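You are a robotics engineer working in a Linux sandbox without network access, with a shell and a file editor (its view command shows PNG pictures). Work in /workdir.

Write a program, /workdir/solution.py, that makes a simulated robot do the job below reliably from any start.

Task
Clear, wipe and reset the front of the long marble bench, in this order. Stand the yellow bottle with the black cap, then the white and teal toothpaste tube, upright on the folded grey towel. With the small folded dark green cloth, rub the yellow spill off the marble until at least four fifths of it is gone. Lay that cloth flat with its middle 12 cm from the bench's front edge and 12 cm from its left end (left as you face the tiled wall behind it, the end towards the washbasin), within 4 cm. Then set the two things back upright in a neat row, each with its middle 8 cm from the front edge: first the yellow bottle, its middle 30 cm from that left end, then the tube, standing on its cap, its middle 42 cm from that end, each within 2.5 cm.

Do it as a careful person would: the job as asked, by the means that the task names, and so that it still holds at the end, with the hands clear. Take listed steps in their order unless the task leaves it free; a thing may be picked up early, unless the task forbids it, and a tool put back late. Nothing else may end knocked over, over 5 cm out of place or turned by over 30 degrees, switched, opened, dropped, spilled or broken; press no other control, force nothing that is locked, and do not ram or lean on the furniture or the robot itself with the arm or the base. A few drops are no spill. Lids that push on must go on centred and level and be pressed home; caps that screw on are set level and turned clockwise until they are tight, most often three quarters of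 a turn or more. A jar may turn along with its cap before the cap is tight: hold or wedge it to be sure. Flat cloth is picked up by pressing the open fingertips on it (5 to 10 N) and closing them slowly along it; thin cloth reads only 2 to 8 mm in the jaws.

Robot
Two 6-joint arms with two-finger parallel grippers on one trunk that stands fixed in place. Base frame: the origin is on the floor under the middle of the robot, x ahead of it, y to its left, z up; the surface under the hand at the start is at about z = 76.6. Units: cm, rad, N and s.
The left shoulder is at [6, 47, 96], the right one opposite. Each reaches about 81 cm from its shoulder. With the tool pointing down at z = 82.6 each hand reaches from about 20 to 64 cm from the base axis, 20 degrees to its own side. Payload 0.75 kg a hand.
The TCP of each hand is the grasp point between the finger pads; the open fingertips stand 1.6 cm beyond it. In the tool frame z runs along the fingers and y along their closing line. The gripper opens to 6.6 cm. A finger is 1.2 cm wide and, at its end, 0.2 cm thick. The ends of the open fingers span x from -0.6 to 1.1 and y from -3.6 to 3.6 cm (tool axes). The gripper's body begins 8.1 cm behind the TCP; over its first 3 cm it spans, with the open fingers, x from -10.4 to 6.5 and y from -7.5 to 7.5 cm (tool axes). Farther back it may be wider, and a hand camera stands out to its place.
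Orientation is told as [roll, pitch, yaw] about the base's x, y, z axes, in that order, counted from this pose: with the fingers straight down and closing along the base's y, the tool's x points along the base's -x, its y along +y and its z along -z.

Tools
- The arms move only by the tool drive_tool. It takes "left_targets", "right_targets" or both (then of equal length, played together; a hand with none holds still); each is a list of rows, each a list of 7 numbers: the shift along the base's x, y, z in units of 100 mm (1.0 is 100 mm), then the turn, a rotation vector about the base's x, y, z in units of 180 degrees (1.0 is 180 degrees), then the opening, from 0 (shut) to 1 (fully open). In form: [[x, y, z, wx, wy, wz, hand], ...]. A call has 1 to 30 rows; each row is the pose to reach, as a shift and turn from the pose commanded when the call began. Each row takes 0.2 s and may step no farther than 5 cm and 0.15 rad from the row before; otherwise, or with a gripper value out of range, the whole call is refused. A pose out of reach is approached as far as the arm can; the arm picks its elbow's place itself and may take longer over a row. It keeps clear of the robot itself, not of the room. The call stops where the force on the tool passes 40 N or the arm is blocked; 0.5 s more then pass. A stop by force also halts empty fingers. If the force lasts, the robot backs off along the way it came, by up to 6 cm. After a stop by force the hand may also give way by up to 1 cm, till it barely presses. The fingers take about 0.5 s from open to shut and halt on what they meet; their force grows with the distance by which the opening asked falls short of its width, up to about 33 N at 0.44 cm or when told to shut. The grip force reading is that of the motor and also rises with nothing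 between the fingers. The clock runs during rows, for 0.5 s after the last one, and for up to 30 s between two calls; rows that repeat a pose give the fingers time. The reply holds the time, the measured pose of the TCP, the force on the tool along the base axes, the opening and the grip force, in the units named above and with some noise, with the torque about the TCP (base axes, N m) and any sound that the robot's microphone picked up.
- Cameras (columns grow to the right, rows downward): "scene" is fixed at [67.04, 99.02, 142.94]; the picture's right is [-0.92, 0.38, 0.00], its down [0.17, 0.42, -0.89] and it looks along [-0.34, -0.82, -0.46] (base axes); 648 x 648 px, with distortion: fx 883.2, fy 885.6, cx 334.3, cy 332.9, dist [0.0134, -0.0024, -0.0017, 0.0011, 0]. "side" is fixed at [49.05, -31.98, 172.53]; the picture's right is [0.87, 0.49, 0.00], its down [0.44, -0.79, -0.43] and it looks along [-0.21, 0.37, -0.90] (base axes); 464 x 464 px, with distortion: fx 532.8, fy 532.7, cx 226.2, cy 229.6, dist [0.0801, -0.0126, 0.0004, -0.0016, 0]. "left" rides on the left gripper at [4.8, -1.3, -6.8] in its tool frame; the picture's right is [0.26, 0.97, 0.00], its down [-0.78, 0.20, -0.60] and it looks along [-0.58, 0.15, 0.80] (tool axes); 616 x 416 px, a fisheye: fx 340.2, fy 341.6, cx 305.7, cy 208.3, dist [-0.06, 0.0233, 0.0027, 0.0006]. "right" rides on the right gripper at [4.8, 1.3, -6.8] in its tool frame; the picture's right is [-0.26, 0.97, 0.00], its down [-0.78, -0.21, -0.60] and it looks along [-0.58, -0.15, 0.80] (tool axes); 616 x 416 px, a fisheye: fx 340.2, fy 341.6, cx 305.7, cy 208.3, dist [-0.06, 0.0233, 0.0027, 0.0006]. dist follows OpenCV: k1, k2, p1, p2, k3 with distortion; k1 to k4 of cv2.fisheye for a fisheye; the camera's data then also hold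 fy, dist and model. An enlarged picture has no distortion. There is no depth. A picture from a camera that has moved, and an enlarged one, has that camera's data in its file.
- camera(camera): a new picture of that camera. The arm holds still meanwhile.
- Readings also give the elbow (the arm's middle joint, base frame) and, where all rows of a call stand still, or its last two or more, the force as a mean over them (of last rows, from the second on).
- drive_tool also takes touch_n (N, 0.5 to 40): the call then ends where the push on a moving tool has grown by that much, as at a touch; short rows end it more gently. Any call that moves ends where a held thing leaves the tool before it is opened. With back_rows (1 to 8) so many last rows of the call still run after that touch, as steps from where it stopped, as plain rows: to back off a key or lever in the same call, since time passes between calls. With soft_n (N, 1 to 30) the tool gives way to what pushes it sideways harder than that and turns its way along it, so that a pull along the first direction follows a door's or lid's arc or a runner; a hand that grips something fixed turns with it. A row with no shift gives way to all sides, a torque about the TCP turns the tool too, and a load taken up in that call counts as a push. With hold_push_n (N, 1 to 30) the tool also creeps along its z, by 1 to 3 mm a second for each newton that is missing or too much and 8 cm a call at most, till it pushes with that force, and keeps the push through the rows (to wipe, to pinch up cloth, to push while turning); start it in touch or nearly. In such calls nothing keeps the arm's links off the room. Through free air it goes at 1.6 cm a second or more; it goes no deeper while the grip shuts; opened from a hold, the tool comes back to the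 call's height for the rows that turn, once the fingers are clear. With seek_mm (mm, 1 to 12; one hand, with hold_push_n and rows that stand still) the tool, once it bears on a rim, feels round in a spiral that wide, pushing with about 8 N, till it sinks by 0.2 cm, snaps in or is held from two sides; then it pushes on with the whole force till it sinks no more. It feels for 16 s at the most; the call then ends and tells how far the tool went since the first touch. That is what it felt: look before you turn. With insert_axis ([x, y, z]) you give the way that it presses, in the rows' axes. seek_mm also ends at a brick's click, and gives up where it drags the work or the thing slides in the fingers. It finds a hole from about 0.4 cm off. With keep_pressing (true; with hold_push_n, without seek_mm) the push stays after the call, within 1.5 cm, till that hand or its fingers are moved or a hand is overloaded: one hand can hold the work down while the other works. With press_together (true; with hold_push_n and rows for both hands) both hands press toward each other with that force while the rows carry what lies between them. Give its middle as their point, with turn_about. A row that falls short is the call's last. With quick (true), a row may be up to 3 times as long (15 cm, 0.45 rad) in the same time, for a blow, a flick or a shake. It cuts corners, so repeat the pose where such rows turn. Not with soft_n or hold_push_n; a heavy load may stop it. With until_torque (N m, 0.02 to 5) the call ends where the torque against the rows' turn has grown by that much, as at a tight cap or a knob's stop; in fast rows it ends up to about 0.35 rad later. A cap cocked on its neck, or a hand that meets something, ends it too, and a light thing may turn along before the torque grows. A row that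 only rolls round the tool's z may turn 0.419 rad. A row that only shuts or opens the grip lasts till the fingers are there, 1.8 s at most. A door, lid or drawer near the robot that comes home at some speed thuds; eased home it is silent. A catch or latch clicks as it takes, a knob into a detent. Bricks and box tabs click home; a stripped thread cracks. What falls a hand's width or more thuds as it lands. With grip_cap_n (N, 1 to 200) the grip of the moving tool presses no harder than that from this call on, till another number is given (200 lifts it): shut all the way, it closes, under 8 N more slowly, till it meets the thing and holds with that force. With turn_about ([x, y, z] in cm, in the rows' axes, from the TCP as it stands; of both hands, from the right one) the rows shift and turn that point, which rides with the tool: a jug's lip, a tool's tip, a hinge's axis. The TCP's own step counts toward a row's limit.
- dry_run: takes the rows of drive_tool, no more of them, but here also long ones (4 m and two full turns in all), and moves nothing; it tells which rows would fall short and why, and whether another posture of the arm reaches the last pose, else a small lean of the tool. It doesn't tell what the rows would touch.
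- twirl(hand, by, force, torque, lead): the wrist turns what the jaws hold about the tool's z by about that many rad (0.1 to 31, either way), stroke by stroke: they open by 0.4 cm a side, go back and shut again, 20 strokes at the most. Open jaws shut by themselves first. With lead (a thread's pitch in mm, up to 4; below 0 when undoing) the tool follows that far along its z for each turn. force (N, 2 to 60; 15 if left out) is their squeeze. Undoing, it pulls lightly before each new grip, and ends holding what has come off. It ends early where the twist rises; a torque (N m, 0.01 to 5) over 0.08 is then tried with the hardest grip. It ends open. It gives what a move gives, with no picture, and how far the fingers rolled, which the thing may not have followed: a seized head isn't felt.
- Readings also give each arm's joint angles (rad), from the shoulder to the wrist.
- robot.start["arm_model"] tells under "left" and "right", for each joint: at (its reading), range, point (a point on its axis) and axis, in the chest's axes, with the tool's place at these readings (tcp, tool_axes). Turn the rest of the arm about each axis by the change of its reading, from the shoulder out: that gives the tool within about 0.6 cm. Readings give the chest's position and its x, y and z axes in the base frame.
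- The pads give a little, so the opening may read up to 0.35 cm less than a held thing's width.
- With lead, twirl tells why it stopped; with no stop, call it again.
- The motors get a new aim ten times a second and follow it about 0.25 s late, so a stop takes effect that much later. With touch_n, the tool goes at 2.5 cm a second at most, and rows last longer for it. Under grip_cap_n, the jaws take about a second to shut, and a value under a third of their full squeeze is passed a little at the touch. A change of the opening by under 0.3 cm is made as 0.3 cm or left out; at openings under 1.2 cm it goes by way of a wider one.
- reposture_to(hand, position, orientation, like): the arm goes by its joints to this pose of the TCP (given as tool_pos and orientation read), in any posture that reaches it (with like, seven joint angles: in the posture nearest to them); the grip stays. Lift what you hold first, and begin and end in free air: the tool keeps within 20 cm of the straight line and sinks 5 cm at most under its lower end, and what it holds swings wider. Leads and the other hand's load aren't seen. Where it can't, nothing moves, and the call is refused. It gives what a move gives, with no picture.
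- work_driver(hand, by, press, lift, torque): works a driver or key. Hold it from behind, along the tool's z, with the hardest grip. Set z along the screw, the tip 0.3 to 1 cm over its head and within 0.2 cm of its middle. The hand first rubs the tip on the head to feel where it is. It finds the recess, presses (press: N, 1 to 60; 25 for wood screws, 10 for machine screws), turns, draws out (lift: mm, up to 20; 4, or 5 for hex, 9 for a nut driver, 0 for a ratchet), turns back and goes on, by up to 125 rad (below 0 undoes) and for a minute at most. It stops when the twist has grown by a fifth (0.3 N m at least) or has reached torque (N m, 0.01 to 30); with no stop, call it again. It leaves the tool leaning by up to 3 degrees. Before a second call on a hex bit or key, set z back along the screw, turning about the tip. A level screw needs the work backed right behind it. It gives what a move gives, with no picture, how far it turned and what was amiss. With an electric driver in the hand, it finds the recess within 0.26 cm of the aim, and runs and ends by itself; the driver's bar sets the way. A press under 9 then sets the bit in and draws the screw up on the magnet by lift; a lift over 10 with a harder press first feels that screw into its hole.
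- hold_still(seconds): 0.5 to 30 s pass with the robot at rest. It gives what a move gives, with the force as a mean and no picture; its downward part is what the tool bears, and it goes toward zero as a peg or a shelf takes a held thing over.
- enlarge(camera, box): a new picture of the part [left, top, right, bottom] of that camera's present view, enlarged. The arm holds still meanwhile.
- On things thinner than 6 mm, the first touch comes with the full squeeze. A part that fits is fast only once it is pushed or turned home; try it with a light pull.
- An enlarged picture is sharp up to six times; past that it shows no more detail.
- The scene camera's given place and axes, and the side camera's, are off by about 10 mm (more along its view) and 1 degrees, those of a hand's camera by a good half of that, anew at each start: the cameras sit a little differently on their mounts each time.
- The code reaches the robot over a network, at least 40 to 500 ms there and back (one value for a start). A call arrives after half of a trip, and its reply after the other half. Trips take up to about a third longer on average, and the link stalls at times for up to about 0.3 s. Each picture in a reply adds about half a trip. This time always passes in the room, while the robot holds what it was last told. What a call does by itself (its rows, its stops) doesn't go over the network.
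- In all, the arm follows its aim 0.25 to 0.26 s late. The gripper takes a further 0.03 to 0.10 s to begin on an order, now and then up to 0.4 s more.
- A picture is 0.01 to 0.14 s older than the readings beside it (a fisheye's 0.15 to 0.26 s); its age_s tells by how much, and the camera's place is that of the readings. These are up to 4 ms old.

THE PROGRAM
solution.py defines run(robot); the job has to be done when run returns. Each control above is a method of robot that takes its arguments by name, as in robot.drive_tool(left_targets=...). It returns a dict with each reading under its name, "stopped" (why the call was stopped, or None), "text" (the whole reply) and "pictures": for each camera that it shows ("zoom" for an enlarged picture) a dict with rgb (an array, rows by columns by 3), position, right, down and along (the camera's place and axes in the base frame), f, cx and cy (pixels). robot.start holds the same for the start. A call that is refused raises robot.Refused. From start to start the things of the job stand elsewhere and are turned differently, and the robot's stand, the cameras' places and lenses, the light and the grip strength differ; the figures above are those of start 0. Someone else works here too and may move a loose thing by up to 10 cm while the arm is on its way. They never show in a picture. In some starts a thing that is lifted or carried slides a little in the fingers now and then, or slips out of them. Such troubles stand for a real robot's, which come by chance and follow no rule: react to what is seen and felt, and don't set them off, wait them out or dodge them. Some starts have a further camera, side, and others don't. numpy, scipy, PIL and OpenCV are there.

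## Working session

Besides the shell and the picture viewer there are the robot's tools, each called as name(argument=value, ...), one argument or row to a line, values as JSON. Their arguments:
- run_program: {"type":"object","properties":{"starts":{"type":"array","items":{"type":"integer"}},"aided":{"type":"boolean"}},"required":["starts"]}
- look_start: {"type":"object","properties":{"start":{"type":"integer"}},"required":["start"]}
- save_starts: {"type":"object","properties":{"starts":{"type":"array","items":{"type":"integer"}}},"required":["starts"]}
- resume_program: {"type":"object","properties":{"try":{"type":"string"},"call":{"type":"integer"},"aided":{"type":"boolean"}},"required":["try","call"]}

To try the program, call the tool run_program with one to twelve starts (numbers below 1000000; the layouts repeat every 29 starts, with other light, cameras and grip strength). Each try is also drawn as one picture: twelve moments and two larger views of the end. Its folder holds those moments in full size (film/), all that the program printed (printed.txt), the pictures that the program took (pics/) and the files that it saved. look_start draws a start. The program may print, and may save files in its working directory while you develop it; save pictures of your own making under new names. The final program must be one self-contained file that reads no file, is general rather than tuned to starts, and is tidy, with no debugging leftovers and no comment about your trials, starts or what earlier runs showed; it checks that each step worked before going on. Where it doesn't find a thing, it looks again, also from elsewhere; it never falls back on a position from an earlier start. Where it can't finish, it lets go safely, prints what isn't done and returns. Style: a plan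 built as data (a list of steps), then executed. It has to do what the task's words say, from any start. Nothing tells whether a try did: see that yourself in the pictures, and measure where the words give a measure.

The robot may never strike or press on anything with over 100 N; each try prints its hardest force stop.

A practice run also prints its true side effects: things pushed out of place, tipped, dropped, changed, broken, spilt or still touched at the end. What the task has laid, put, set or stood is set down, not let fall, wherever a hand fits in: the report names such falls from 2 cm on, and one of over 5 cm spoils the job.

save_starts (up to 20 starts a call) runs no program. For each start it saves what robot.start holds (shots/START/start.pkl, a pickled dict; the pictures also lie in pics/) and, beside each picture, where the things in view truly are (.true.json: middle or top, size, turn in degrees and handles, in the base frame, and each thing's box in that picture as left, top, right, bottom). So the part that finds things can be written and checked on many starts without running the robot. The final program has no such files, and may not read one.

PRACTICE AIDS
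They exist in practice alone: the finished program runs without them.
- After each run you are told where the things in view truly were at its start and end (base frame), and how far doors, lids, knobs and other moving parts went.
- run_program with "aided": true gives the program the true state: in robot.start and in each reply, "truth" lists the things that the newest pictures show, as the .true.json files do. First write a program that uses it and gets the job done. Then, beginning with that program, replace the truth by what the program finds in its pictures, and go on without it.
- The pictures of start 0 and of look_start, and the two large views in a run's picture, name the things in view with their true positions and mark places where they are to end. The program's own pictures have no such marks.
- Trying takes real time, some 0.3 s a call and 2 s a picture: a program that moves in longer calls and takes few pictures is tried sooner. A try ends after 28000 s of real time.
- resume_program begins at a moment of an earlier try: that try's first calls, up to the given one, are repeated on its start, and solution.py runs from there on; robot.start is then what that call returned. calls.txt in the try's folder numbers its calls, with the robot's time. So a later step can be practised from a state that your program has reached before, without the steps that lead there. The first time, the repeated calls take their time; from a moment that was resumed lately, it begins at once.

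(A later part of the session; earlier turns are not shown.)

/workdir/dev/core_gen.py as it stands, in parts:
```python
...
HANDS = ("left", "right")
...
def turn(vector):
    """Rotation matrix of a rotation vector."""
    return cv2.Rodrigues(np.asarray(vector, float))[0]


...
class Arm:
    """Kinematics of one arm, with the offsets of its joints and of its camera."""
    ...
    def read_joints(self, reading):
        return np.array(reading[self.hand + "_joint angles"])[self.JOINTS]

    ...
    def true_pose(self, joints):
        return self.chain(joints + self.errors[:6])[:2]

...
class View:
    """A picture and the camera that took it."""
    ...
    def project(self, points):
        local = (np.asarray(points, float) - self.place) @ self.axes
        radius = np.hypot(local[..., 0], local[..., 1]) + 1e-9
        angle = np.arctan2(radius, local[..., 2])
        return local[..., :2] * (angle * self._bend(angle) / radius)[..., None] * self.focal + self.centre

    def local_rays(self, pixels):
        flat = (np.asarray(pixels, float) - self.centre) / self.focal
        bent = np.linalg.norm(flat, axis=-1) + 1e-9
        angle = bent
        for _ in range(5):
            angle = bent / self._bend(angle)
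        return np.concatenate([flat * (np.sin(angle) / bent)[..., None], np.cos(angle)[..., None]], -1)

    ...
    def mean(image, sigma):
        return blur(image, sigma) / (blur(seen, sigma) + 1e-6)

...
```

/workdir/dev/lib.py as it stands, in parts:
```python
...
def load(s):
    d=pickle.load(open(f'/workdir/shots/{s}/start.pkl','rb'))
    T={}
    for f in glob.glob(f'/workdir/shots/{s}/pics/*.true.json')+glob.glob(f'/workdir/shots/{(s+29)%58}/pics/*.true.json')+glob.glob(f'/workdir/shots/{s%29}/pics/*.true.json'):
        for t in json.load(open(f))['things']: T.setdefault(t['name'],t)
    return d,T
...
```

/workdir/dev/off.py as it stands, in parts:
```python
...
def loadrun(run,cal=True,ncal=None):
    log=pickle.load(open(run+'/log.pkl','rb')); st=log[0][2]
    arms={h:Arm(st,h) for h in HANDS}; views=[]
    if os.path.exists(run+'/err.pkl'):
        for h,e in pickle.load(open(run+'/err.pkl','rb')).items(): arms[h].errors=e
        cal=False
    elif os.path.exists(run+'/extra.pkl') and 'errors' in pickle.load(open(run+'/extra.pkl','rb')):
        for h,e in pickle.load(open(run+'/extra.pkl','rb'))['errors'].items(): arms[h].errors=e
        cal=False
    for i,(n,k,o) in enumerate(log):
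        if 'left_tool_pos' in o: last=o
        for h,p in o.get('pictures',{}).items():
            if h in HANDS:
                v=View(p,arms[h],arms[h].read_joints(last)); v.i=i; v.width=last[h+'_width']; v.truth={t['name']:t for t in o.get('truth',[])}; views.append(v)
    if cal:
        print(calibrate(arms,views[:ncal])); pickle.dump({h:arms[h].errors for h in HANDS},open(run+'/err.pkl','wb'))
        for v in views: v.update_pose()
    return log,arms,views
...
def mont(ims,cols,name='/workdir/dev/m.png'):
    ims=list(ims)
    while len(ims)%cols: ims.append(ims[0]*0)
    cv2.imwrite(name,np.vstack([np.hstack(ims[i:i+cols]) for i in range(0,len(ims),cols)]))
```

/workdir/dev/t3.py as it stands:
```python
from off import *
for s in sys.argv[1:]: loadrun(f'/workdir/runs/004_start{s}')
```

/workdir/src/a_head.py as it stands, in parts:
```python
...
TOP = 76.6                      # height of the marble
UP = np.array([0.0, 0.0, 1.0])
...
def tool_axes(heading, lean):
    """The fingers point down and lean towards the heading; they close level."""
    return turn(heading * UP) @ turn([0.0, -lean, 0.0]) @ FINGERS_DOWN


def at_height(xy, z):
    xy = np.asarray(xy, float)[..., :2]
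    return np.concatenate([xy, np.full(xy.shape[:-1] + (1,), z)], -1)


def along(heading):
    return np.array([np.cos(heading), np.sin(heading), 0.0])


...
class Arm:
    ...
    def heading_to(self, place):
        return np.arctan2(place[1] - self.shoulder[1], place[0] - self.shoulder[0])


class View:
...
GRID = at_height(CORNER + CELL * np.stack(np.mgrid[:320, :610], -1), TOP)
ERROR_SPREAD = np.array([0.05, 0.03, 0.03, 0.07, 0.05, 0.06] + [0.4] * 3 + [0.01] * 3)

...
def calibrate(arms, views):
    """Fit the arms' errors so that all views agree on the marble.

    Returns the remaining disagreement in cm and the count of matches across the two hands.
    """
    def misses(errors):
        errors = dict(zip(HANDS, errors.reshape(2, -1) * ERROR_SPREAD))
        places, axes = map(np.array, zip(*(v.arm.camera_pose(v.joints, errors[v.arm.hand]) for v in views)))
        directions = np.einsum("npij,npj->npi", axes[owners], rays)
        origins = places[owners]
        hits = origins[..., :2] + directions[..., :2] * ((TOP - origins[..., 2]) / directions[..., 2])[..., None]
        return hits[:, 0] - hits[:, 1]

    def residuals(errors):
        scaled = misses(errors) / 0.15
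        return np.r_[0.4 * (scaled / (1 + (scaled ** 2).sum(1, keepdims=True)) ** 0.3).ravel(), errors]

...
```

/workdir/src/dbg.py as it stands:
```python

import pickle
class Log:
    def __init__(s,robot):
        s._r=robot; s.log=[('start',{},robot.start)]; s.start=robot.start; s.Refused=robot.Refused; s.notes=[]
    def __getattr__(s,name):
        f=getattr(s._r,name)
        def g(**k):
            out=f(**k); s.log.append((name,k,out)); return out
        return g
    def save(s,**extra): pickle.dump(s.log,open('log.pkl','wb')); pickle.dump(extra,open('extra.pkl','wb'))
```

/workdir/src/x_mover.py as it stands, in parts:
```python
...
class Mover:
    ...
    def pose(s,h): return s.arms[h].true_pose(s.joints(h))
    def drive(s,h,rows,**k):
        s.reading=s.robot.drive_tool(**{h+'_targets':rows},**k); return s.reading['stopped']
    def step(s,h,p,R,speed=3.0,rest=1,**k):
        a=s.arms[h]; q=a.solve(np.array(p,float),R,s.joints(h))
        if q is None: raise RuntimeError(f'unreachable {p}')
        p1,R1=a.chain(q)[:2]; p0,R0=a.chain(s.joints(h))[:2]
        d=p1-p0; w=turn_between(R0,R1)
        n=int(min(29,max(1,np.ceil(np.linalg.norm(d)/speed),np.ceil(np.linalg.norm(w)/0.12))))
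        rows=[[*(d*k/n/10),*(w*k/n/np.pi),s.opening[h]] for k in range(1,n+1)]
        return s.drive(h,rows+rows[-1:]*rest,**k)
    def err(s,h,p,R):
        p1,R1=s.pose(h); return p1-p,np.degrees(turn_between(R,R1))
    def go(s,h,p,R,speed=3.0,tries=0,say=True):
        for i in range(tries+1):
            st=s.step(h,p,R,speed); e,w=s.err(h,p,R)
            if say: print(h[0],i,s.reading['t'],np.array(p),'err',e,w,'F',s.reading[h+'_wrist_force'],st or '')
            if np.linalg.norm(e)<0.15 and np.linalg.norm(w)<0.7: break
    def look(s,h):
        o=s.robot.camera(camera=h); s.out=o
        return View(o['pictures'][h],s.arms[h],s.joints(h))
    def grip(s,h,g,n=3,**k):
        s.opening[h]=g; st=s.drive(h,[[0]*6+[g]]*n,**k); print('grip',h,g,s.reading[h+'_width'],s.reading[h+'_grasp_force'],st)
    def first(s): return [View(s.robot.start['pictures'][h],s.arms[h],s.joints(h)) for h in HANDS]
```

View /workdir/dev/m.png

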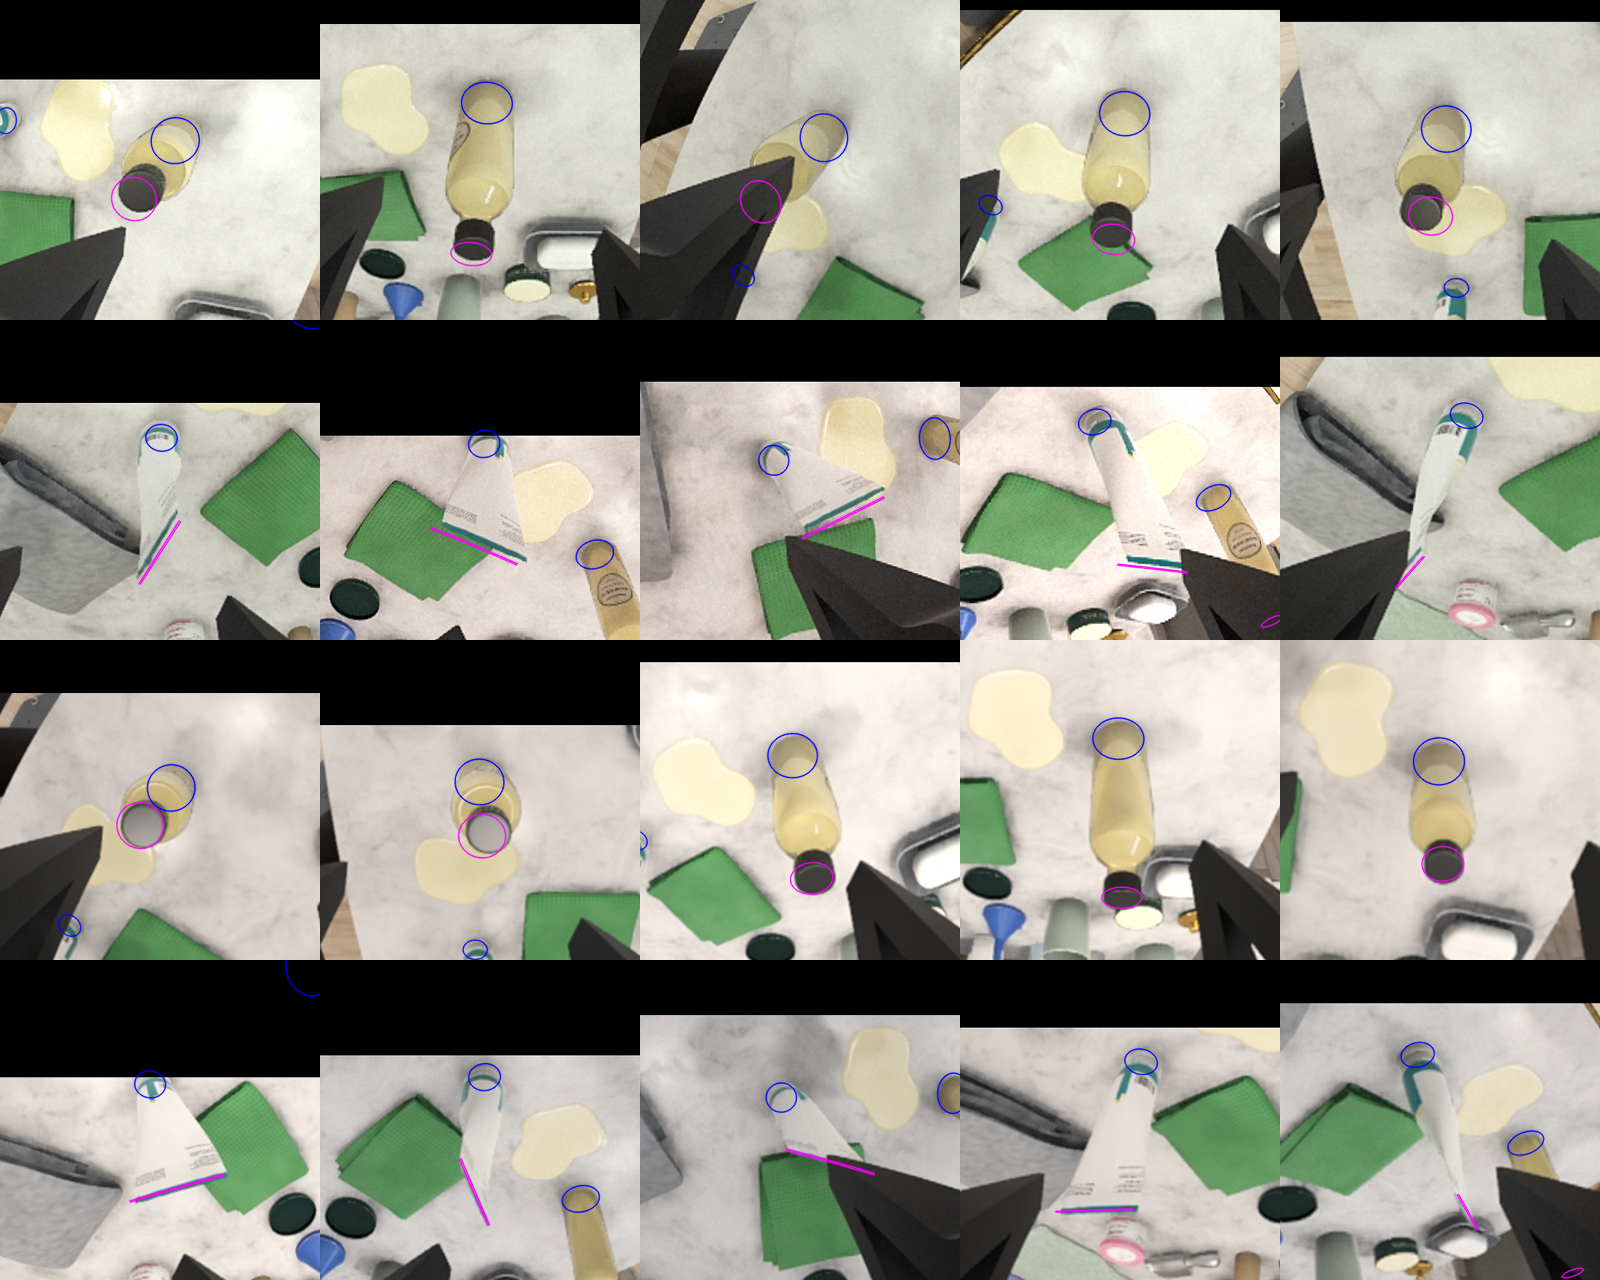

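```bash
cd /workdir/dev; cat > t5.py <<'E'
from off import *
ims=[]
for s in (1,3,5):
    run=f'/workdir/runs/004_start{s}'; log,arms,views=loadrun(run)
    for h in HANDS:
        vs=[v for v in views if v.arm.hand==h]; v=vs[0]
        m=np.percentile([x.light for x in vs],75,axis=0)
        im=cv2.cvtColor(np.clip(255+m*100,0,255).astype(np.uint8),cv2.COLOR_GRAY2BGR)
        p,R=arms[h].true_pose(v.joints)
        for y in(-3.3,3.3):
            for x,col in((-0.6,(255,0,0)),(0.6,(0,0,255))):
                u=v.project(p+R@[x,y,1.6]); cv2.circle(im,tuple(np.round(u*16).astype(int)),24,col,-1,cv2.LINE_AA,4)
        cv2.circle(im,tuple(np.round(v.project(p)*16).astype(int)),30,(0,160,0),-1,cv2.LINE_AA,4)
        ims.append(cv2.resize(im[60:300,100:516],None,fx=1.8,fy=1.8))
        print(arms[h].mount[0],arms[h].mount[1][:,2],v.focal,v.centre,v.dist)
mont(ims,2)
E
python3 t5.py
```

```text
[ 4.83 -1.31 -6.81] [-0.58  0.15  0.8 ] [340.2 341.6] [305.7 208.3] [-0.06  0.02  0.    0.  ]
[ 4.78  1.2  -6.75] [-0.58 -0.15  0.8 ] [340.2 341.6] [305.7 208.3] [-0.06  0.02  0.    0.  ]
[ 4.72 -1.15 -6.83] [-0.58  0.15  0.8 ] [340.2 341.6] [305.7 208.3] [-0.06  0.02  0.    0.  ]
[ 4.78  1.34 -6.75] [-0.58 -0.15  0.8 ] [340.2 341.6] [305.7 208.3] [-0.06  0.02  0.    0.  ]
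[ 4.79 -1.35 -6.84] [-0.58  0.15  0.8 ] [340.2 341.6] [305.7 208.3] [-0.06  0.02  0.    0.  ]
[ 4.75  1.18 -6.75] [-0.58 -0.15  0.8 ] [340.2 341.6] [305.7 208.3] [-0.06  0.02  0.    0.  ]
```

View /workdir/dev/m.png

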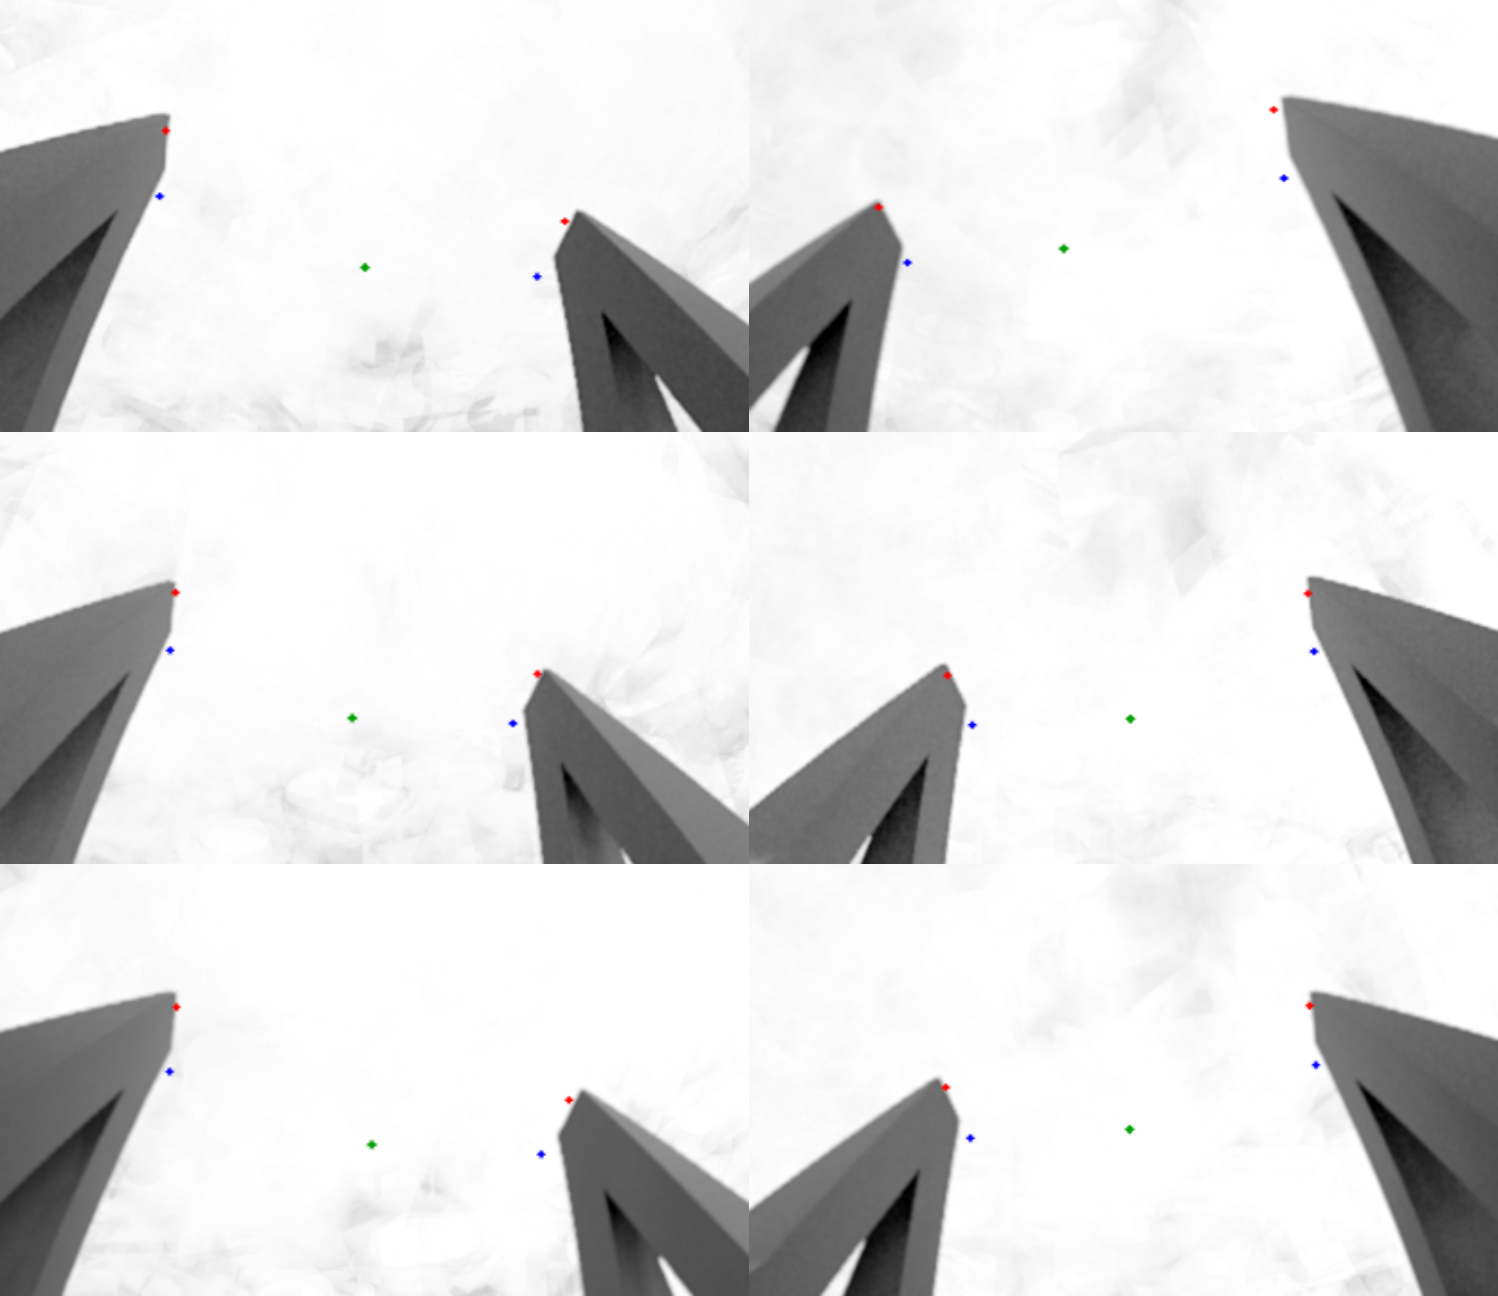

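```bash
cd /workdir/dev; cat > t6.py <<'E'
from off import *
def apex(v,light,nominal):
    a=v.arm; e=np.zeros(12) if nominal else a.errors
    pix=np.argwhere(light<-0.9)[:,::-1]
    org=a.mount[0]+e[6:9]; rays=v.local_rays(pix)@(turn(e[9:])@a.mount[1]).T
    P=org+rays*((1.6-org[2])/np.maximum(rays[:,2],1e-3))[:,None]; out=[]
    for s in(-1,1):
        near=np.hypot(P[:,0]-0.8,P[:,1]-s*3.4)<1.6
        k=np.argmax(np.where(near,P[:,0]-0.5*s*P[:,1],-99)); out+=list(P[k,:2])
    return np.array(out)
A={h:[] for h in HANDS}
for s in (1,2,3,4,5,7):
    run=f'/workdir/runs/004_start{s}'; log,arms,views=loadrun(run)
    for h in HANDS:
        vs=[v for v in views if v.arm.hand==h]; A[h].append(apex(vs[0],np.percentile([x.light for x in vs],75,axis=0),False))
for h in HANDS: print(h,np.mean(A[h],0),np.std(A[h],0))
A={h:[] for h in HANDS}
for s in range(40):
    d,T=lib.load(s)
    for h in HANDS:
        a=Arm(d,h); v=View(d['pictures'][h],a,a.read_joints(d)); A[h].append(apex(v,v.light,True))
    if s<12: print(v.focal,v.centre,v.rgb.shape,end=' ')
for h in HANDS: print(h,np.median(A[h],0),np.std(A[h],0))
E
python3 t6.py
```

```text
left [ 0.76 -3.34  0.74  3.45] [0.08 0.08 0.1  0.04]
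right [ 0.79 -3.31  0.82  3.44] [0.06 0.05 0.05 0.05]
[340.2 341.6] [305.7 208.3] (416, 616, 3) [340.2 341.6] [305.7 208.3] (416, 616, 3) [340.2 341.6] [305.7 208.3] (416, 616, 3) [340.2 341.6] [305.7 208.3] (416, 616, 3) [340.2 341.6] [305.7 208.3] (416, 616, 3) [340.2 341.6] [305.7 208.3] (416, 616, 3) [340.2 341.6] [305.7 208.3] (416, 616, 3) [340.2 341.6] [305.7 208.3] (416, 616, 3) [340.2 341.6] [305.7 208.3] (416, 616, 3) [340.2 341.6] [305.7 208.3] (416, 616, 3) [340.2 341.6] [305.7 208.3] (416, 616, 3) [340.2 341.6] [305.7 208.3] (416, 616, 3) left [ 0.8  -3.04  0.78  3.43] [0.53 0.71 0.42 0.67]
right [ 0.84 -3.23  0.92  3.11] [0.52 0.47 0.54 0.75]
```

```bash
cd /workdir; python3 - <<'E'
import re
s=open('src/a_head.py').read()
s=s.replace('''        hits = origins[..., :2] + directions[..., :2] * ((TOP - origins[..., 2]) / directions[..., 2])[..., None]
        return hits[:, 0] - hits[:, 1]
''','''        ranges = (TOP - origins[..., 2]) / directions[..., 2]
        hits = origins[..., :2] + directions[..., :2] * ranges[..., None]
        return (hits[:, 0] - hits[:, 1]) / ranges.mean(1, keepdims=True)
''').replace("misses(errors) / 0.15","misses(errors) / 0.003").replace("disagreement in cm","disagreement in rad")
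s=s.replace("[0.05, 0.03, 0.03, 0.07, 0.05, 0.06] + [0.4] * 3 + [0.01] * 3","[0.02, 0.012, 0.012, 0.06, 0.04, 0.06] + [0.6] * 3 + [0.008] * 3")
open('src/a_head.py','w').write(s)
E
rm runs/004*/err.pkl; cd dev; python3 t3.py 1 2 3 & python3 t3.py 4 5 7; wait; python3 t6.py | head -2; python3 - <<'E'
import pickle,numpy as np
np.set_printoptions(precision=2,suppress=True,linewidth=190)
E={}
for s in (1,2,3,4,5,7):
    e=pickle.load(open(f'/workdir/runs/004_start{s}/err.pkl','rb')); st=pickle.load(open(f'/workdir/shots/{s}/start.pkl','rb'))
    E[tuple(st['left_tool_pos'])]={h:[round(float(x),5) for x in v] for h,v in e.items()}
    for h in e: print(s,h,e[h]*([57.3]*6+[1]*3+[57.3]*3))
open('/workdir/src/x_known.py','w').write('KNOWN='+repr(E)+'\n')
E
cat >> /workdir/src/dbg.py <<'E'
import builtins
_out=open('out.txt','w')
def print(*a,**k): builtins.print(*a,**k,file=_out); _out.flush()
E
cat >> /workdir/src/x_mover.py <<'E'
    def known(s):
        e=KNOWN[tuple(s.robot.start['left_tool_pos'])]
        for h in HANDS: s.arms[h].errors=np.array(e[h])
        s.T={}
        s.upd(s.robot.start)
    def upd(s,o):
        for t in o.get('truth',[]): s.T[t['name']]=t
    def say(s,*names,cam=None):
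        o=s.robot.camera(camera=cam) if cam else s.reading
        s.upd(o); seen={t['name']:t for t in o.get('truth',[])}
        for n in names:
            t=seen.get(n); print('   TRUE',n,t and {k:t[k] for k in('centre','yaw','tilt','foot_top_z','size')})
BOT,TUB,TOW,CLO='hand wash bottle','toothpaste tube','folded hand towel','folded cleaning cloth'
E
cat > /workdir/src/e3.py <<'E'
def pick(M,h,c,z,az,lean,cap):
    R=tool_axes(az,np.radians(lean)); g=np.array([c[0],c[1],z]); pre=g-9*R[:,2]
    M.go(h,at_height(pre,max(pre[2],103)),R,say=False); M.go(h,pre,R,tries=2); M.look(h); M.go(h,g,R,speed=1.5,tries=2)
    M.grip(h,0.0,n=7,grip_cap_n=cap); M.look(h); return g,R
def put(M,h,p,R,name):
    M.go(h,np.array(p)+[0,0,2],R,speed=2,tries=1); M.say(name)
    st=M.step(h,np.array(p)-[0,0,1.5],R,speed=0.3,rest=0,touch_n=4); print('touch',st,M.pose(h)[0],M.reading[h+'_wrist_force']); M.say(name)
    M.grip(h,1.0,n=5); print('   at',M.pose(h)[0]); M.say(name)
    p1,R1=M.pose(h); M.go(h,p1-9*R1[:,2],R1,speed=1.5); M.say(name,cam=h)
def run(robot):
    robot=Log(robot); M=Mover(robot); M.known()
    try:
        L,Rt=M.arms['left'],M.arms['right']
        M.go('right',(28,-30,110),tool_axes(0.5,0),say=False)
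        b=M.T[BOT]['centre']; g,R=pick(M,'left',b,87.5,L.heading_to(b),30,15); M.say(BOT)
        M.go('left',g+[0,0,2],R,speed=1); M.say(BOT)
        rel=np.array([33.5,-3,87.5]); M.go('left',(33,16,89.5),tool_axes(L.heading_to((33,16)),np.radians(30)),speed=2)
        put(M,'left',rel,tool_axes(L.heading_to(rel),np.radians(30)),BOT)
        M.go('left',(28,36,108),tool_axes(-0.5,0),say=False)
        b=M.T[BOT]['centre']; g,R=pick(M,'right',b,87.5,Rt.heading_to(b),20,15); M.say(BOT)
        w=M.T[TOW]; c=np.array(w['centre']); u=along(np.radians(w['yaw'])); v=np.cross(UP,u)
        M.go('right',g+[0,0,8],R,speed=1.5); M.say(BOT)
        for a,bb in [(0,0),(0,5),(0,-5),(4,0),(-4,0),(7,0)]:
            p=at_height(c+a*u+bb*v,87.5+5.5); R=tool_axes(Rt.heading_to(p),np.radians(20)); print('=== towel',a,bb)
            put(M,'right',p,R,BOT); M.say(TOW)
            b=M.T[BOT]['centre']
            if M.T[BOT]['tilt']>20: break
            M.go('right',np.array(b)+[0,0,2.5],R,speed=1.5,tries=1,say=False); M.grip('right',0.0,n=7); M.go('right',np.array(b)+[0,0,5],R,speed=1.5,say=False)
        robot.camera(camera='scene')
    finally: robot.save(errors={h:M.arms[h].errors for h in HANDS})
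E
cd /workdir; cat src/a_head.py src/dbg.py src/x_known.py src/x_mover.py src/e3.py > solution.py
```

```text
(np.float64(0.0030550096526339196), 3845)
(np.float64(0.003077355202094135), 3862)
(np.float64(0.0034009121195561678), 3908)
(np.float64(0.002831549387965678), 3853)
(np.float64(0.0032656980658200383), 3975)
(np.float64(0.0030340471733795614), 3779)
left [ 0.76 -3.35  0.74  3.46] [0.08 0.07 0.09 0.04]
right [ 0.79 -3.32  0.82  3.43] [0.05 0.05 0.05 0.05]
1 left [-0.33 -0.08 -0.06  0.71 -0.54  2.07  0.03  0.04  0.12 -0.73 -0.18 -0.04]
1 right [ 0.51 -0.46  0.71 -0.94 -2.49  1.99 -0.41  0.79  0.01  0.41 -0.04 -0.01]
2 left [ 0.23  0.33 -0.35  0.04 -0.7   3.19 -0.03 -0.41 -0.36  0.23  0.14 -0.04]
2 right [-0.31  0.51 -0.56 -0.27  0.59  2.11  0.41  0.31 -0.53 -0.43 -0.15  0.03]
3 left [-0.41 -0.09  0.24 -0.01  1.67 -0.05  1.08 -0.08 -0.57 -0.05 -0.24 -0.01]
3 right [-0.71 -0.48  0.11  2.79  1.06  0.91  0.96  0.01 -0.7   0.03  0.13  0.03]
4 left [ 0.62  0.55 -0.18 -2.21 -0.84 -4.39  0.87  0.08 -0.2  -0.41 -0.03  0.06]
4 right [ 0.19  0.19 -0.27 -0.95 -0.13 -2.06  0.11  0.41 -0.1  -0.04  0.23 -0.05]
5 left [-0.53  0.4  -0.39  0.47  0.29  1.32  0.19  0.04  0.06  0.28  0.58 -0.03]
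5 right [-0.94  0.06 -0.23  2.69 -0.38 -4.02  0.67  0.15 -0.76  0.51 -0.09 -0.07]
7 left [-0.75 -0.45  0.39  3.    0.8   3.53 -0.02  0.84  0.66 -0.01 -0.15 -0.1 ]
7 right [ 0.27  0.4  -0.29 -1.58  1.94 -0.71  0.41  0.54 -0.75 -0.42 -0.62 -0.03]
```

run_program(
  starts=[1],
  aided=true,
)

```text
start 1: the program ran to its end; ended at 155 s after 92 calls; force stops 0; side effects: hand wash is still touched; folded cloth was laid on the spill, not wiped over it; picture: runs/005_start1/film.png
truly, at the start (base frame, cm): hand wash bottle middle [43.0, 22.0, 85.0], turned 0.0 degrees; folded hand towel middle [37.9, -22.5, 79.3], turned -108.0 degrees; toothpaste tube middle [43.0, 4.0, 84.8], turned 0.0 degrees; folded cleaning cloth middle [56.0, 4.0, 77.6], turned 0.0 degrees; front of the bench top [41.0, -25.0, 76.6], turned 0.0 degrees; bottle cap middle [43.0, 22.0, 93.0], turned 0.0 degrees; bar of soap middle [63.0, 33.0, 79.0], turned -90.0 degrees; soap dish middle [63.0, 33.0, 77.8], turned -90.0 degrees; top left drawer middle [50.1, 18.4, 62.8], slid to 0.0 (shut 0.0, open 42.0)
truly, at the end (base frame, cm): hand wash bottle middle [35.5, -28.9, 92.1], turned -56.0 degrees; folded hand towel middle [37.9, -22.5, 79.3], turned -108.0 degrees; toothpaste tube middle [43.0, 4.0, 84.8], turned 0.0 degrees; folded cleaning cloth middle [56.0, 4.0, 77.6], turned 0.0 degrees; bottle cap middle [35.5, -28.8, 100.0], turned -56.0 degrees; lid middle [65.0, -19.0, 81.4], turned -90.0 degrees; top centre drawer middle [50.2, -25.0, 62.7], slid to 0.0 (shut 0.0, open 42.0); face cream jar middle [65.0, -19.0, 79.1], turned -90.0 degrees; face cloth middle [70.3, -45.2, 76.9], its own corners [[55.9, -59.1, 77.0], [82.1, -59.8, 77.0], [83.6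, -33.0, 77.1], [57.4, -32.3, 77.3]], 100% lying open
truly, parts that move: top left drawer slides from 0 (shut) to 420 (open) mm: 0 at the start, 0 to 0 on the way, 0 at the end; top centre drawer slides from 0 (shut) to 420 (open) mm: 0 at the start, 0 to 0 on the way, 0 at the end
```

```bash
cd /workdir; sed -e "s/'centre': //; s/, 'size.*//; s/hand wash //" runs/005_start1/out.txt | cut -c1-170
```

```text
l 0 6.4 [39.27 24.52 95.29] err [-0.09  0.24  1.15] [-1.   -1.31 -0.09] F [1.8, -0.2, 5.4] 
l 1 7.5 [39.27 24.52 95.29] err [-0.18  0.15 -0.29] [0.22 0.21 0.09] F [-3.7, 3.5, 2.2] 
l 2 8.6 [39.27 24.52 95.29] err [-0.1   0.09 -0.15] [0.2  0.29 0.19] F [-8.6, 6.8, -2.5] 
l 0 11.0 [43.  22.  87.5] err [-0.24 -0.   -0.07] [ 0.29  0.23 -0.11] F [-8.8, 7.6, 2.9] 
l 1 12.1 [43.  22.  87.5] err [-0.14 -0.17 -0.05] [-0.15 -0.09 -0.26] F [-10.6, 5.3, 2.4] 
l 2 13.2 [43.  22.  87.5] err [ 0.18 -0.02  0.11] [-0.13 -0.17 -0.04] F [-9.7, 7.1, 0.3] 
grip left 0.0 4.65 12.6 None
   TRUE bottle {[43.0, 22.0, 85.0], 'yaw': 0.0, 'tilt': 0, 'foot_top_z': [76.6, 93.4]
l 0 18.1 [43.  22.  89.5] err [-0.23  0.26 -1.87] [ 1.25  1.8  -0.07] F [0.3, -0.3, -13.1] 
   TRUE bottle {[42.5, 22.3, 85.0], 'yaw': 0.0, 'tilt': 0, 'foot_top_z': [76.6, 93.4]
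l 0 20.1 [33.  16.  89.5] err [ 0.75 -0.07  0.76] [-0.56 -0.47  0.35] F [10.5, -10.4, -8.5] 
l 0 23.0 [33.5 -3.  89.5] err [-0.22  0.43  0.32] [-0.53 -0.56  0.06] F [-7.6, 16.2, -2.5] 
l 1 24.1 [33.5 -3.  89.5] err [-0.08 -0.1  -0.04] [-0.18 -0.12 -0.34] F [-8.2, 16.0, -1.7] 
   TRUE bottle {[33.2, -3.2, 86.8], 'yaw': -27.0, 'tilt': 2, 'foot_top_z': [78.3, 95.3]
touch stopped in row 4 (left hand): the force on the tool changed by as much as was asked; the commanded pose now lies on the row's line, as far along as the tool got [33
   TRUE bottle {[33.2, -3.2, 86.2], 'yaw': -27.0, 'tilt': 2, 'foot_top_z': [77.7, 94.8]
grip left 1.0 6.55 0.0 None
   at [33.47 -3.17 88.95]
   TRUE bottle {[33.3, -3.5, 85.0], 'yaw': -27.0, 'tilt': 0, 'foot_top_z': [76.6, 93.4]
l 0 29.8 [31.33  0.77 96.75] err [ 0.26 -0.54 -0.68] [0.38 0.5  0.35] F [8.8, -14.6, -2.2] 
   TRUE bottle {[33.3, -3.5, 85.0], 'yaw': -27.0, 'tilt': 0, 'foot_top_z': [76.6, 93.4]
r 0 37.7 [31.66 -6.11 95.96] err [0.12 0.29 0.55] [ 0.46 -0.6   0.04] F [2.5, 1.6, 5.2] 
r 1 38.8 [31.66 -6.11 95.96] err [-0.08  0.16  0.02] [ 0.08 -0.02  0.05] F [0.5, 1.5, 4.0] 
r 2 39.9 [31.66 -6.11 95.96] err [-0.12  0.02 -0.15] [-0.17  0.11  0.19] F [1.2, 2.9, 3.4] 
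r 0 42.3 [33.3 -3.5 87.5] err [-0.3  -0.4  -0.39] [-0.65  0.53  0.01] F [-6.6, -10.6, 2.4] 
r 1 43.5 [33.3 -3.5 87.5] err [-0.09 -0.05 -0.14] [-0.1   0.23 -0.1 ] F [-7.6, -10.3, 0.9] 
r 2 44.5 [33.3 -3.5 87.5] err [0.1  0.08 0.03] [ 0.1  -0.31  0.1 ] F [-6.7, -10.8, 0.9] 
grip right 0.0 4.65 11.9 None
   TRUE bottle {[33.2, -3.3, 85.0], 'yaw': -27.0, 'tilt': 1, 'foot_top_z': [76.6, 93.5]
r 0 50.0 [33.3 -3.5 95.5] err [ 0.1   0.   -2.39] [-2.09  1.37 -0.15] F [0.5, 0.5, -11.3] 
   TRUE bottle {[33.0, -3.6, 90.6], 'yaw': -28.0, 'tilt': 3, 'foot_top_z': [82.1, 99.1]
=== towel 0 0
r 0 52.9 [ 37.9 -22.5  95. ] err [-0.04  0.35  1.71] [ 0.83 -0.76  0.17] F [10.9, 9.4, -2.3] 
r 1 54.0 [ 37.9 -22.5  95. ] err [ 0.01 -0.21  0.82] [ 0.82 -1.06 -0.2 ] F [2.8, 4.3, 3.2] 
   TRUE bottle {[37.6, -22.6, 93.3], 'yaw': -48.0, 'tilt': 1, 'foot_top_z': [84.8, 101.8]
touch stopped in row 4 (right hand): the force on the tool changed by as much as was asked; the commanded pose now lies on the row's line, as far along as the tool got [ 
   TRUE bottle {[37.5, -22.8, 92.8], 'yaw': -48.0, 'tilt': 1, 'foot_top_z': [84.3, 101.3]
grip right 1.0 6.55 0.0 None
   at [ 37.91 -22.8   95.35]
   TRUE bottle {[37.7, -22.8, 90.5], 'yaw': -48.0, 'tilt': 0, 'foot_top_z': [82.1, 98.9]
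r 0 60.0 [ 35.31 -24.75 103.74] err [ 0.22  0.16 -0.53] [-0.65  0.87  0.13] F [1.4, 1.6, -9.3] 
   TRUE bottle {[37.7, -22.8, 90.5], 'yaw': -48.0, 'tilt': 0, 'foot_top_z': [82.1, 98.9]
   TRUE folded hand towel {[37.9, -22.5, 79.3], 'yaw': -108.0, 'tilt': 0, 'foot_top_z': [75.6, 82.9]
grip right 0.0 4.65 16.4 None
=== towel 0 5
r 0 69.7 [ 42.66 -24.05  95.  ] err [0.01 0.41 1.31] [ 0.75 -1.32  0.59] F [-12.1, -7.7, -6.2] 
r 1 70.8 [ 42.66 -24.05  95.  ] err [0.11 0.08 0.36] [ 0.16 -0.4  -0.04] F [1.4, 2.1, 4.7] 
   TRUE bottle {[42.9, -23.7, 93.1], 'yaw': -54.0, 'tilt': 2, 'foot_top_z': [84.6, 101.6]
touch stopped in row 11 (right hand): the force on the tool changed by as much as was asked; the commanded pose now lies on the row's line, as far along as the tool got [
   TRUE bottle {[43.0, -23.9, 90.5], 'yaw': -54.0, 'tilt': 1, 'foot_top_z': [82.1, 99.0]
grip right 1.0 6.6 0.1 None
   at [ 42.87 -24.15  92.79]
   TRUE bottle {[43.1, -24.0, 90.5], 'yaw': -54.0, 'tilt': 0, 'foot_top_z': [82.1, 98.9]
r 0 78.3 [ 40.22 -25.82 101.23] err [ 0.12 -0.01 -0.74] [-1.13  1.46 -0.33] F [1.3, -0.4, -9.0] 
   TRUE bottle {[43.1, -24.0, 90.5], 'yaw': -54.0, 'tilt': 0, 'foot_top_z': [82.1, 98.9]
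   TRUE folded hand towel {[37.9, -22.5, 79.3], 'yaw': -108.0, 'tilt': 0, 'foot_top_z': [75.6, 82.9]
grip right 0.0 4.65 15.9 None
=== towel 0 -5
r 0 88.4 [ 33.14 -20.95  95.  ] err [0.36 0.21 0.76] [ 0.24 -0.35 -0.  ] F [10.7, 9.2, -2.0] 
r 1 89.5 [ 33.14 -20.95  95.  ] err [-0.13  0.04  0.12] [ 0.35  0.23 -0.02] F [9.5, 10.2, -2.0] 
   TRUE bottle {[32.9, -20.6, 92.9], 'yaw': -42.0, 'tilt': 1, 'foot_top_z': [84.4, 101.3]
touch stopped in row 6 (right hand): the force on the tool changed by as much as was asked; the commanded pose now lies on the row's line, as far along as the tool got [ 
   TRUE bottle {[33.0, -20.7, 92.2], 'yaw': -42.0, 'tilt': 2, 'foot_top_z': [83.7, 100.7]
grip right 1.0 6.6 0.0 None
   at [ 33.11 -21.02  94.5 ]
   TRUE bottle {[33.3, -20.5, 90.5], 'yaw': -42.0, 'tilt': 0, 'foot_top_z': [82.1, 98.9]
r 0 95.4 [ 30.76 -23.27 102.89] err [ 0.01  0.01 -0.71] [-0.6   0.46  0.07] F [2.5, -0.5, -8.8] 
   TRUE bottle {[33.3, -20.5, 90.5], 'yaw': -42.0, 'tilt': 0, 'foot_top_z': [82.1, 98.9]
   TRUE folded hand towel {[37.9, -22.5, 79.3], 'yaw': -108.0, 'tilt': 0, 'foot_top_z': [75.6, 82.9]
grip right 0.0 4.65 14.8 None
=== towel 4 0
r 0 105.1 [ 36.66 -26.3   95.  ] err [0.13 0.35 0.43] [ 0.05 -0.27  0.4 ] F [11.7, 9.1, -1.3] 
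r 1 106.2 [ 36.66 -26.3   95.  ] err [ 0.05 -0.03  0.09] [ 0.21 -0.16 -0.07] F [10.1, 9.3, -1.0] 
   TRUE bottle {[36.4, -26.3, 92.8], 'yaw': -52.0, 'tilt': 2, 'foot_top_z': [84.3, 101.3]
touch stopped in row 7 (right hand): the force on the tool changed by as much as was asked; the commanded pose now lies on the row's line, as far along as the tool got [ 
   TRUE bottle {[36.4, -26.2, 92.1], 'yaw': -52.0, 'tilt': 3, 'foot_top_z': [83.6, 100.7]
grip right 1.0 6.6 0.0 None
   at [ 36.59 -26.34  94.35]
   TRUE bottle {[36.8, -26.2, 90.5], 'yaw': -52.0, 'tilt': 0, 'foot_top_z': [82.1, 98.9]
r 0 112.4 [ 33.91 -28.19 102.74] err [ 0.13 -0.01 -0.56] [-0.5   0.57 -0.32] F [2.6, 0.0, -7.0] 
   TRUE bottle {[36.8, -26.2, 90.5], 'yaw': -52.0, 'tilt': 0, 'foot_top_z': [82.1, 98.9]
   TRUE folded hand towel {[37.9, -22.5, 79.3], 'yaw': -108.0, 'tilt': 0, 'foot_top_z': [75.6, 82.9]
grip right 0.0 4.65 12.9 None
=== towel -4 0
r 0 122.3 [ 39.14 -18.7   95.  ] err [ 0.12 -0.16  0.87] [ 0.79 -0.86 -0.14] F [-9.2, -9.6, -5.9] 
r 1 123.4 [ 39.14 -18.7   95.  ] err [-0.01  0.07 -0.08] [-0.01  0.11 -0.16] F [-9.6, -9.9, -6.1] 
   TRUE bottle {[39.1, -18.4, 92.8], 'yaw': -46.0, 'tilt': 2, 'foot_top_z': [84.3, 101.2]
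touch stopped in row 3 (right hand): the force on the tool changed by as much as was asked; the commanded pose now lies on the row's line, as far along as the tool got [ 
   TRUE bottle {[39.1, -18.3, 92.6], 'yaw': -46.0, 'tilt': 1, 'foot_top_z': [84.1, 101.0]
grip right 1.0 6.55 0.1 None
   at [ 39.19 -18.57  94.82]
   TRUE bottle {[39.2, -18.2, 90.5], 'yaw': -46.0, 'tilt': 0, 'foot_top_z': [82.1, 98.9]
r 0 129.7 [ 36.86 -20.56 103.29] err [ 0.21  0.33 -0.72] [-0.47  0.58  0.11] F [1.6, -0.1, -7.9] 
   TRUE bottle {[39.2, -18.2, 90.5], 'yaw': -46.0, 'tilt': 0, 'foot_top_z': [82.1, 98.9]
   TRUE folded hand towel {[37.9, -22.5, 79.3], 'yaw': -108.0, 'tilt': 0, 'foot_top_z': [75.6, 82.9]
grip right 0.0 4.65 15.8 None
=== towel 7 0
r 0 139.7 [ 35.74 -29.16  95.  ] err [0.36 0.43 0.88] [ 0.15 -0.47  0.19] F [10.2, 7.8, -1.5] 
r 1 140.8 [ 35.74 -29.16  95.  ] err [-0.   -0.16  0.01] [ 0.22 -0.16 -0.29] F [9.8, 4.7, -4.5] 
   TRUE bottle {[35.7, -29.1, 92.8], 'yaw': -56.0, 'tilt': 1, 'foot_top_z': [84.3, 101.3]
touch stopped in row 3 (right hand): the force on the tool changed by as much as was asked; the commanded pose now lies on the row's line, as far along as the tool got [ 
   TRUE bottle {[35.6, -29.1, 92.6], 'yaw': -56.0, 'tilt': 1, 'foot_top_z': [84.1, 101.1]
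grip right 1.0 6.6 0.1 None
   at [ 35.7  -29.31  94.87]
   TRUE bottle {[35.8, -29.1, 90.5], 'yaw': -56.0, 'tilt': 0, 'foot_top_z': [82.1, 98.9]
r 0 146.2 [ 32.99 -30.95 103.29] err [ 0.09  0.04 -0.51] [-0.24  0.06 -0.28] F [3.0, 0.3, -7.3] 
   TRUE bottle {[35.8, -29.1, 90.5], 'yaw': -56.0, 'tilt': 0, 'foot_top_z': [82.1, 98.9]
   TRUE folded hand towel {[37.9, -22.5, 79.3], 'yaw': -108.0, 'tilt': 0, 'foot_top_z': [75.6, 82.9]
grip right 0.0 4.65 15.7 None
```

View /workdir/runs/005_start1/film.png

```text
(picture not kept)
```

```bash
cd /workdir; python3 - <<'E'
s=open('src/x_mover.py').read()
s=s.replace("print('   TRUE',n,t and {k:t[k] for k in('centre','yaw','tilt','foot_top_z','size')})","print('   TRUE',n[-6:],t and [t.get(k) for k in('centre','yaw','tilt','foot_top_z')])")
s=s.replace("def grip(s,h,g,n=3","def grip(s,h,g,n=1").replace("s.reading[h+'_grasp_force'],st)","s.reading[h+'_grasp_force'],st,s.reading['t'])")
s+='''
def pick(M,h,c,z,az,lean,cap):
    R=tool_axes(az,np.radians(lean)); g=np.array([c[0],c[1],z]); pre=g-9*R[:,2]
    M.go(h,at_height(pre,max(pre[2],103)),R,say=False); M.go(h,pre,R,tries=1,say=False); M.look(h); M.go(h,g,R,speed=1.5,tries=2,say=False)
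    M.grip(h,0.0,n=3,grip_cap_n=cap); M.look(h); return g,R
def put(M,h,p,R,name):
    M.go(h,np.array(p)+[0,0,1.2],R,speed=2,tries=2,say=False); M.say(name)
    for i in range(6):
        z0=M.pose(h)[0][2]; M.drive(h,[[0,0,-0.025*k,0,0,0,0] for k in (1,2,2)]); z1=M.pose(h)[0][2]
        print('  down',round(z1-p[2],2),round(z1-z0,2),M.reading[h+'_wrist_force'])
        if z1<p[2]+0.3 and z0-z1<0.12: break
    M.say(name); M.grip(h,1.0,n=1); print('   at',M.pose(h)[0]); M.say(name)
    p1,R1=M.pose(h); M.go(h,p1-10*R1[:,2],R1,speed=1.5,say=False); M.say(name,cam=h)
'''
open('src/x_mover.py','w').write(s)
E
cat > /workdir/src/e3.py <<'E'
def run(robot):
    robot=Log(robot); M=Mover(robot); M.known()
    try:
        L,Rt=M.arms['left'],M.arms['right']
        M.go('right',(28,-30,110),tool_axes(0.5,0),say=False)
        b=M.T[BOT]['centre']; g,R=pick(M,'left',b,87.5,L.heading_to(b),30,15); M.say(BOT)
        M.go('left',g+[0,0,3.5],R,speed=1); M.say(BOT)
        rel=np.array([33.5,-3,87.5]); M.go('left',(33,16,89.5),tool_axes(L.heading_to((33,16)),np.radians(30)),speed=2,say=False)
        put(M,'left',rel,tool_axes(L.heading_to(rel),np.radians(30)),BOT)
        M.go('left',(28,30,108),tool_axes(-0.9,0.2),say=False)
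        b=M.T[BOT]['centre']; g,R=pick(M,'right',b,87.5,Rt.heading_to(b),20,15); M.say(BOT)
        w=M.T[TOW]; c=np.array(w['centre']); u=along(np.radians(w['yaw'])); v=np.cross(UP,u)
        M.go('right',g+[0,0,10],R,speed=1.5); M.say(BOT)
        p=at_height(c+7*u,87.5+5.5); R=tool_axes(Rt.heading_to(p),np.radians(20)); put(M,'right',p,R,BOT)
        M.go('right',(30,-15,108),tool_axes(0.5,0.3),say=False)
        t=M.T[TUB]['centre']; g,R=pick(M,'right',t,88.0,0,30,12); M.say(TUB)
        M.go('right',g+[0,0,10],R,speed=1.5); M.say(TUB); M.look('left'); M.look('right')
        p=at_height(c-6*u,88+5.5); R=tool_axes(0.3,np.radians(30)); put(M,'right',p,R,TUB)
        M.go('right',(30,-25,112),tool_axes(0.5,0),say=False); M.look('right'); M.look('left')
        c=np.array(M.T[CLO]['centre']); h='left'; R=tool_axes(L.heading_to(c),np.radians(35))
        M.go(h,at_height(c,90),R); M.look(h); M.go(h,at_height(c,82),R,tries=1); M.look(h)
        print('calls',len(robot.log))
    finally: robot.save(errors={h:M.arms[h].errors for h in HANDS})
E
cd /workdir; cat src/a_head.py src/dbg.py src/x_known.py src/x_mover.py src/e3.py > solution.py
```

```text
(no output)
```

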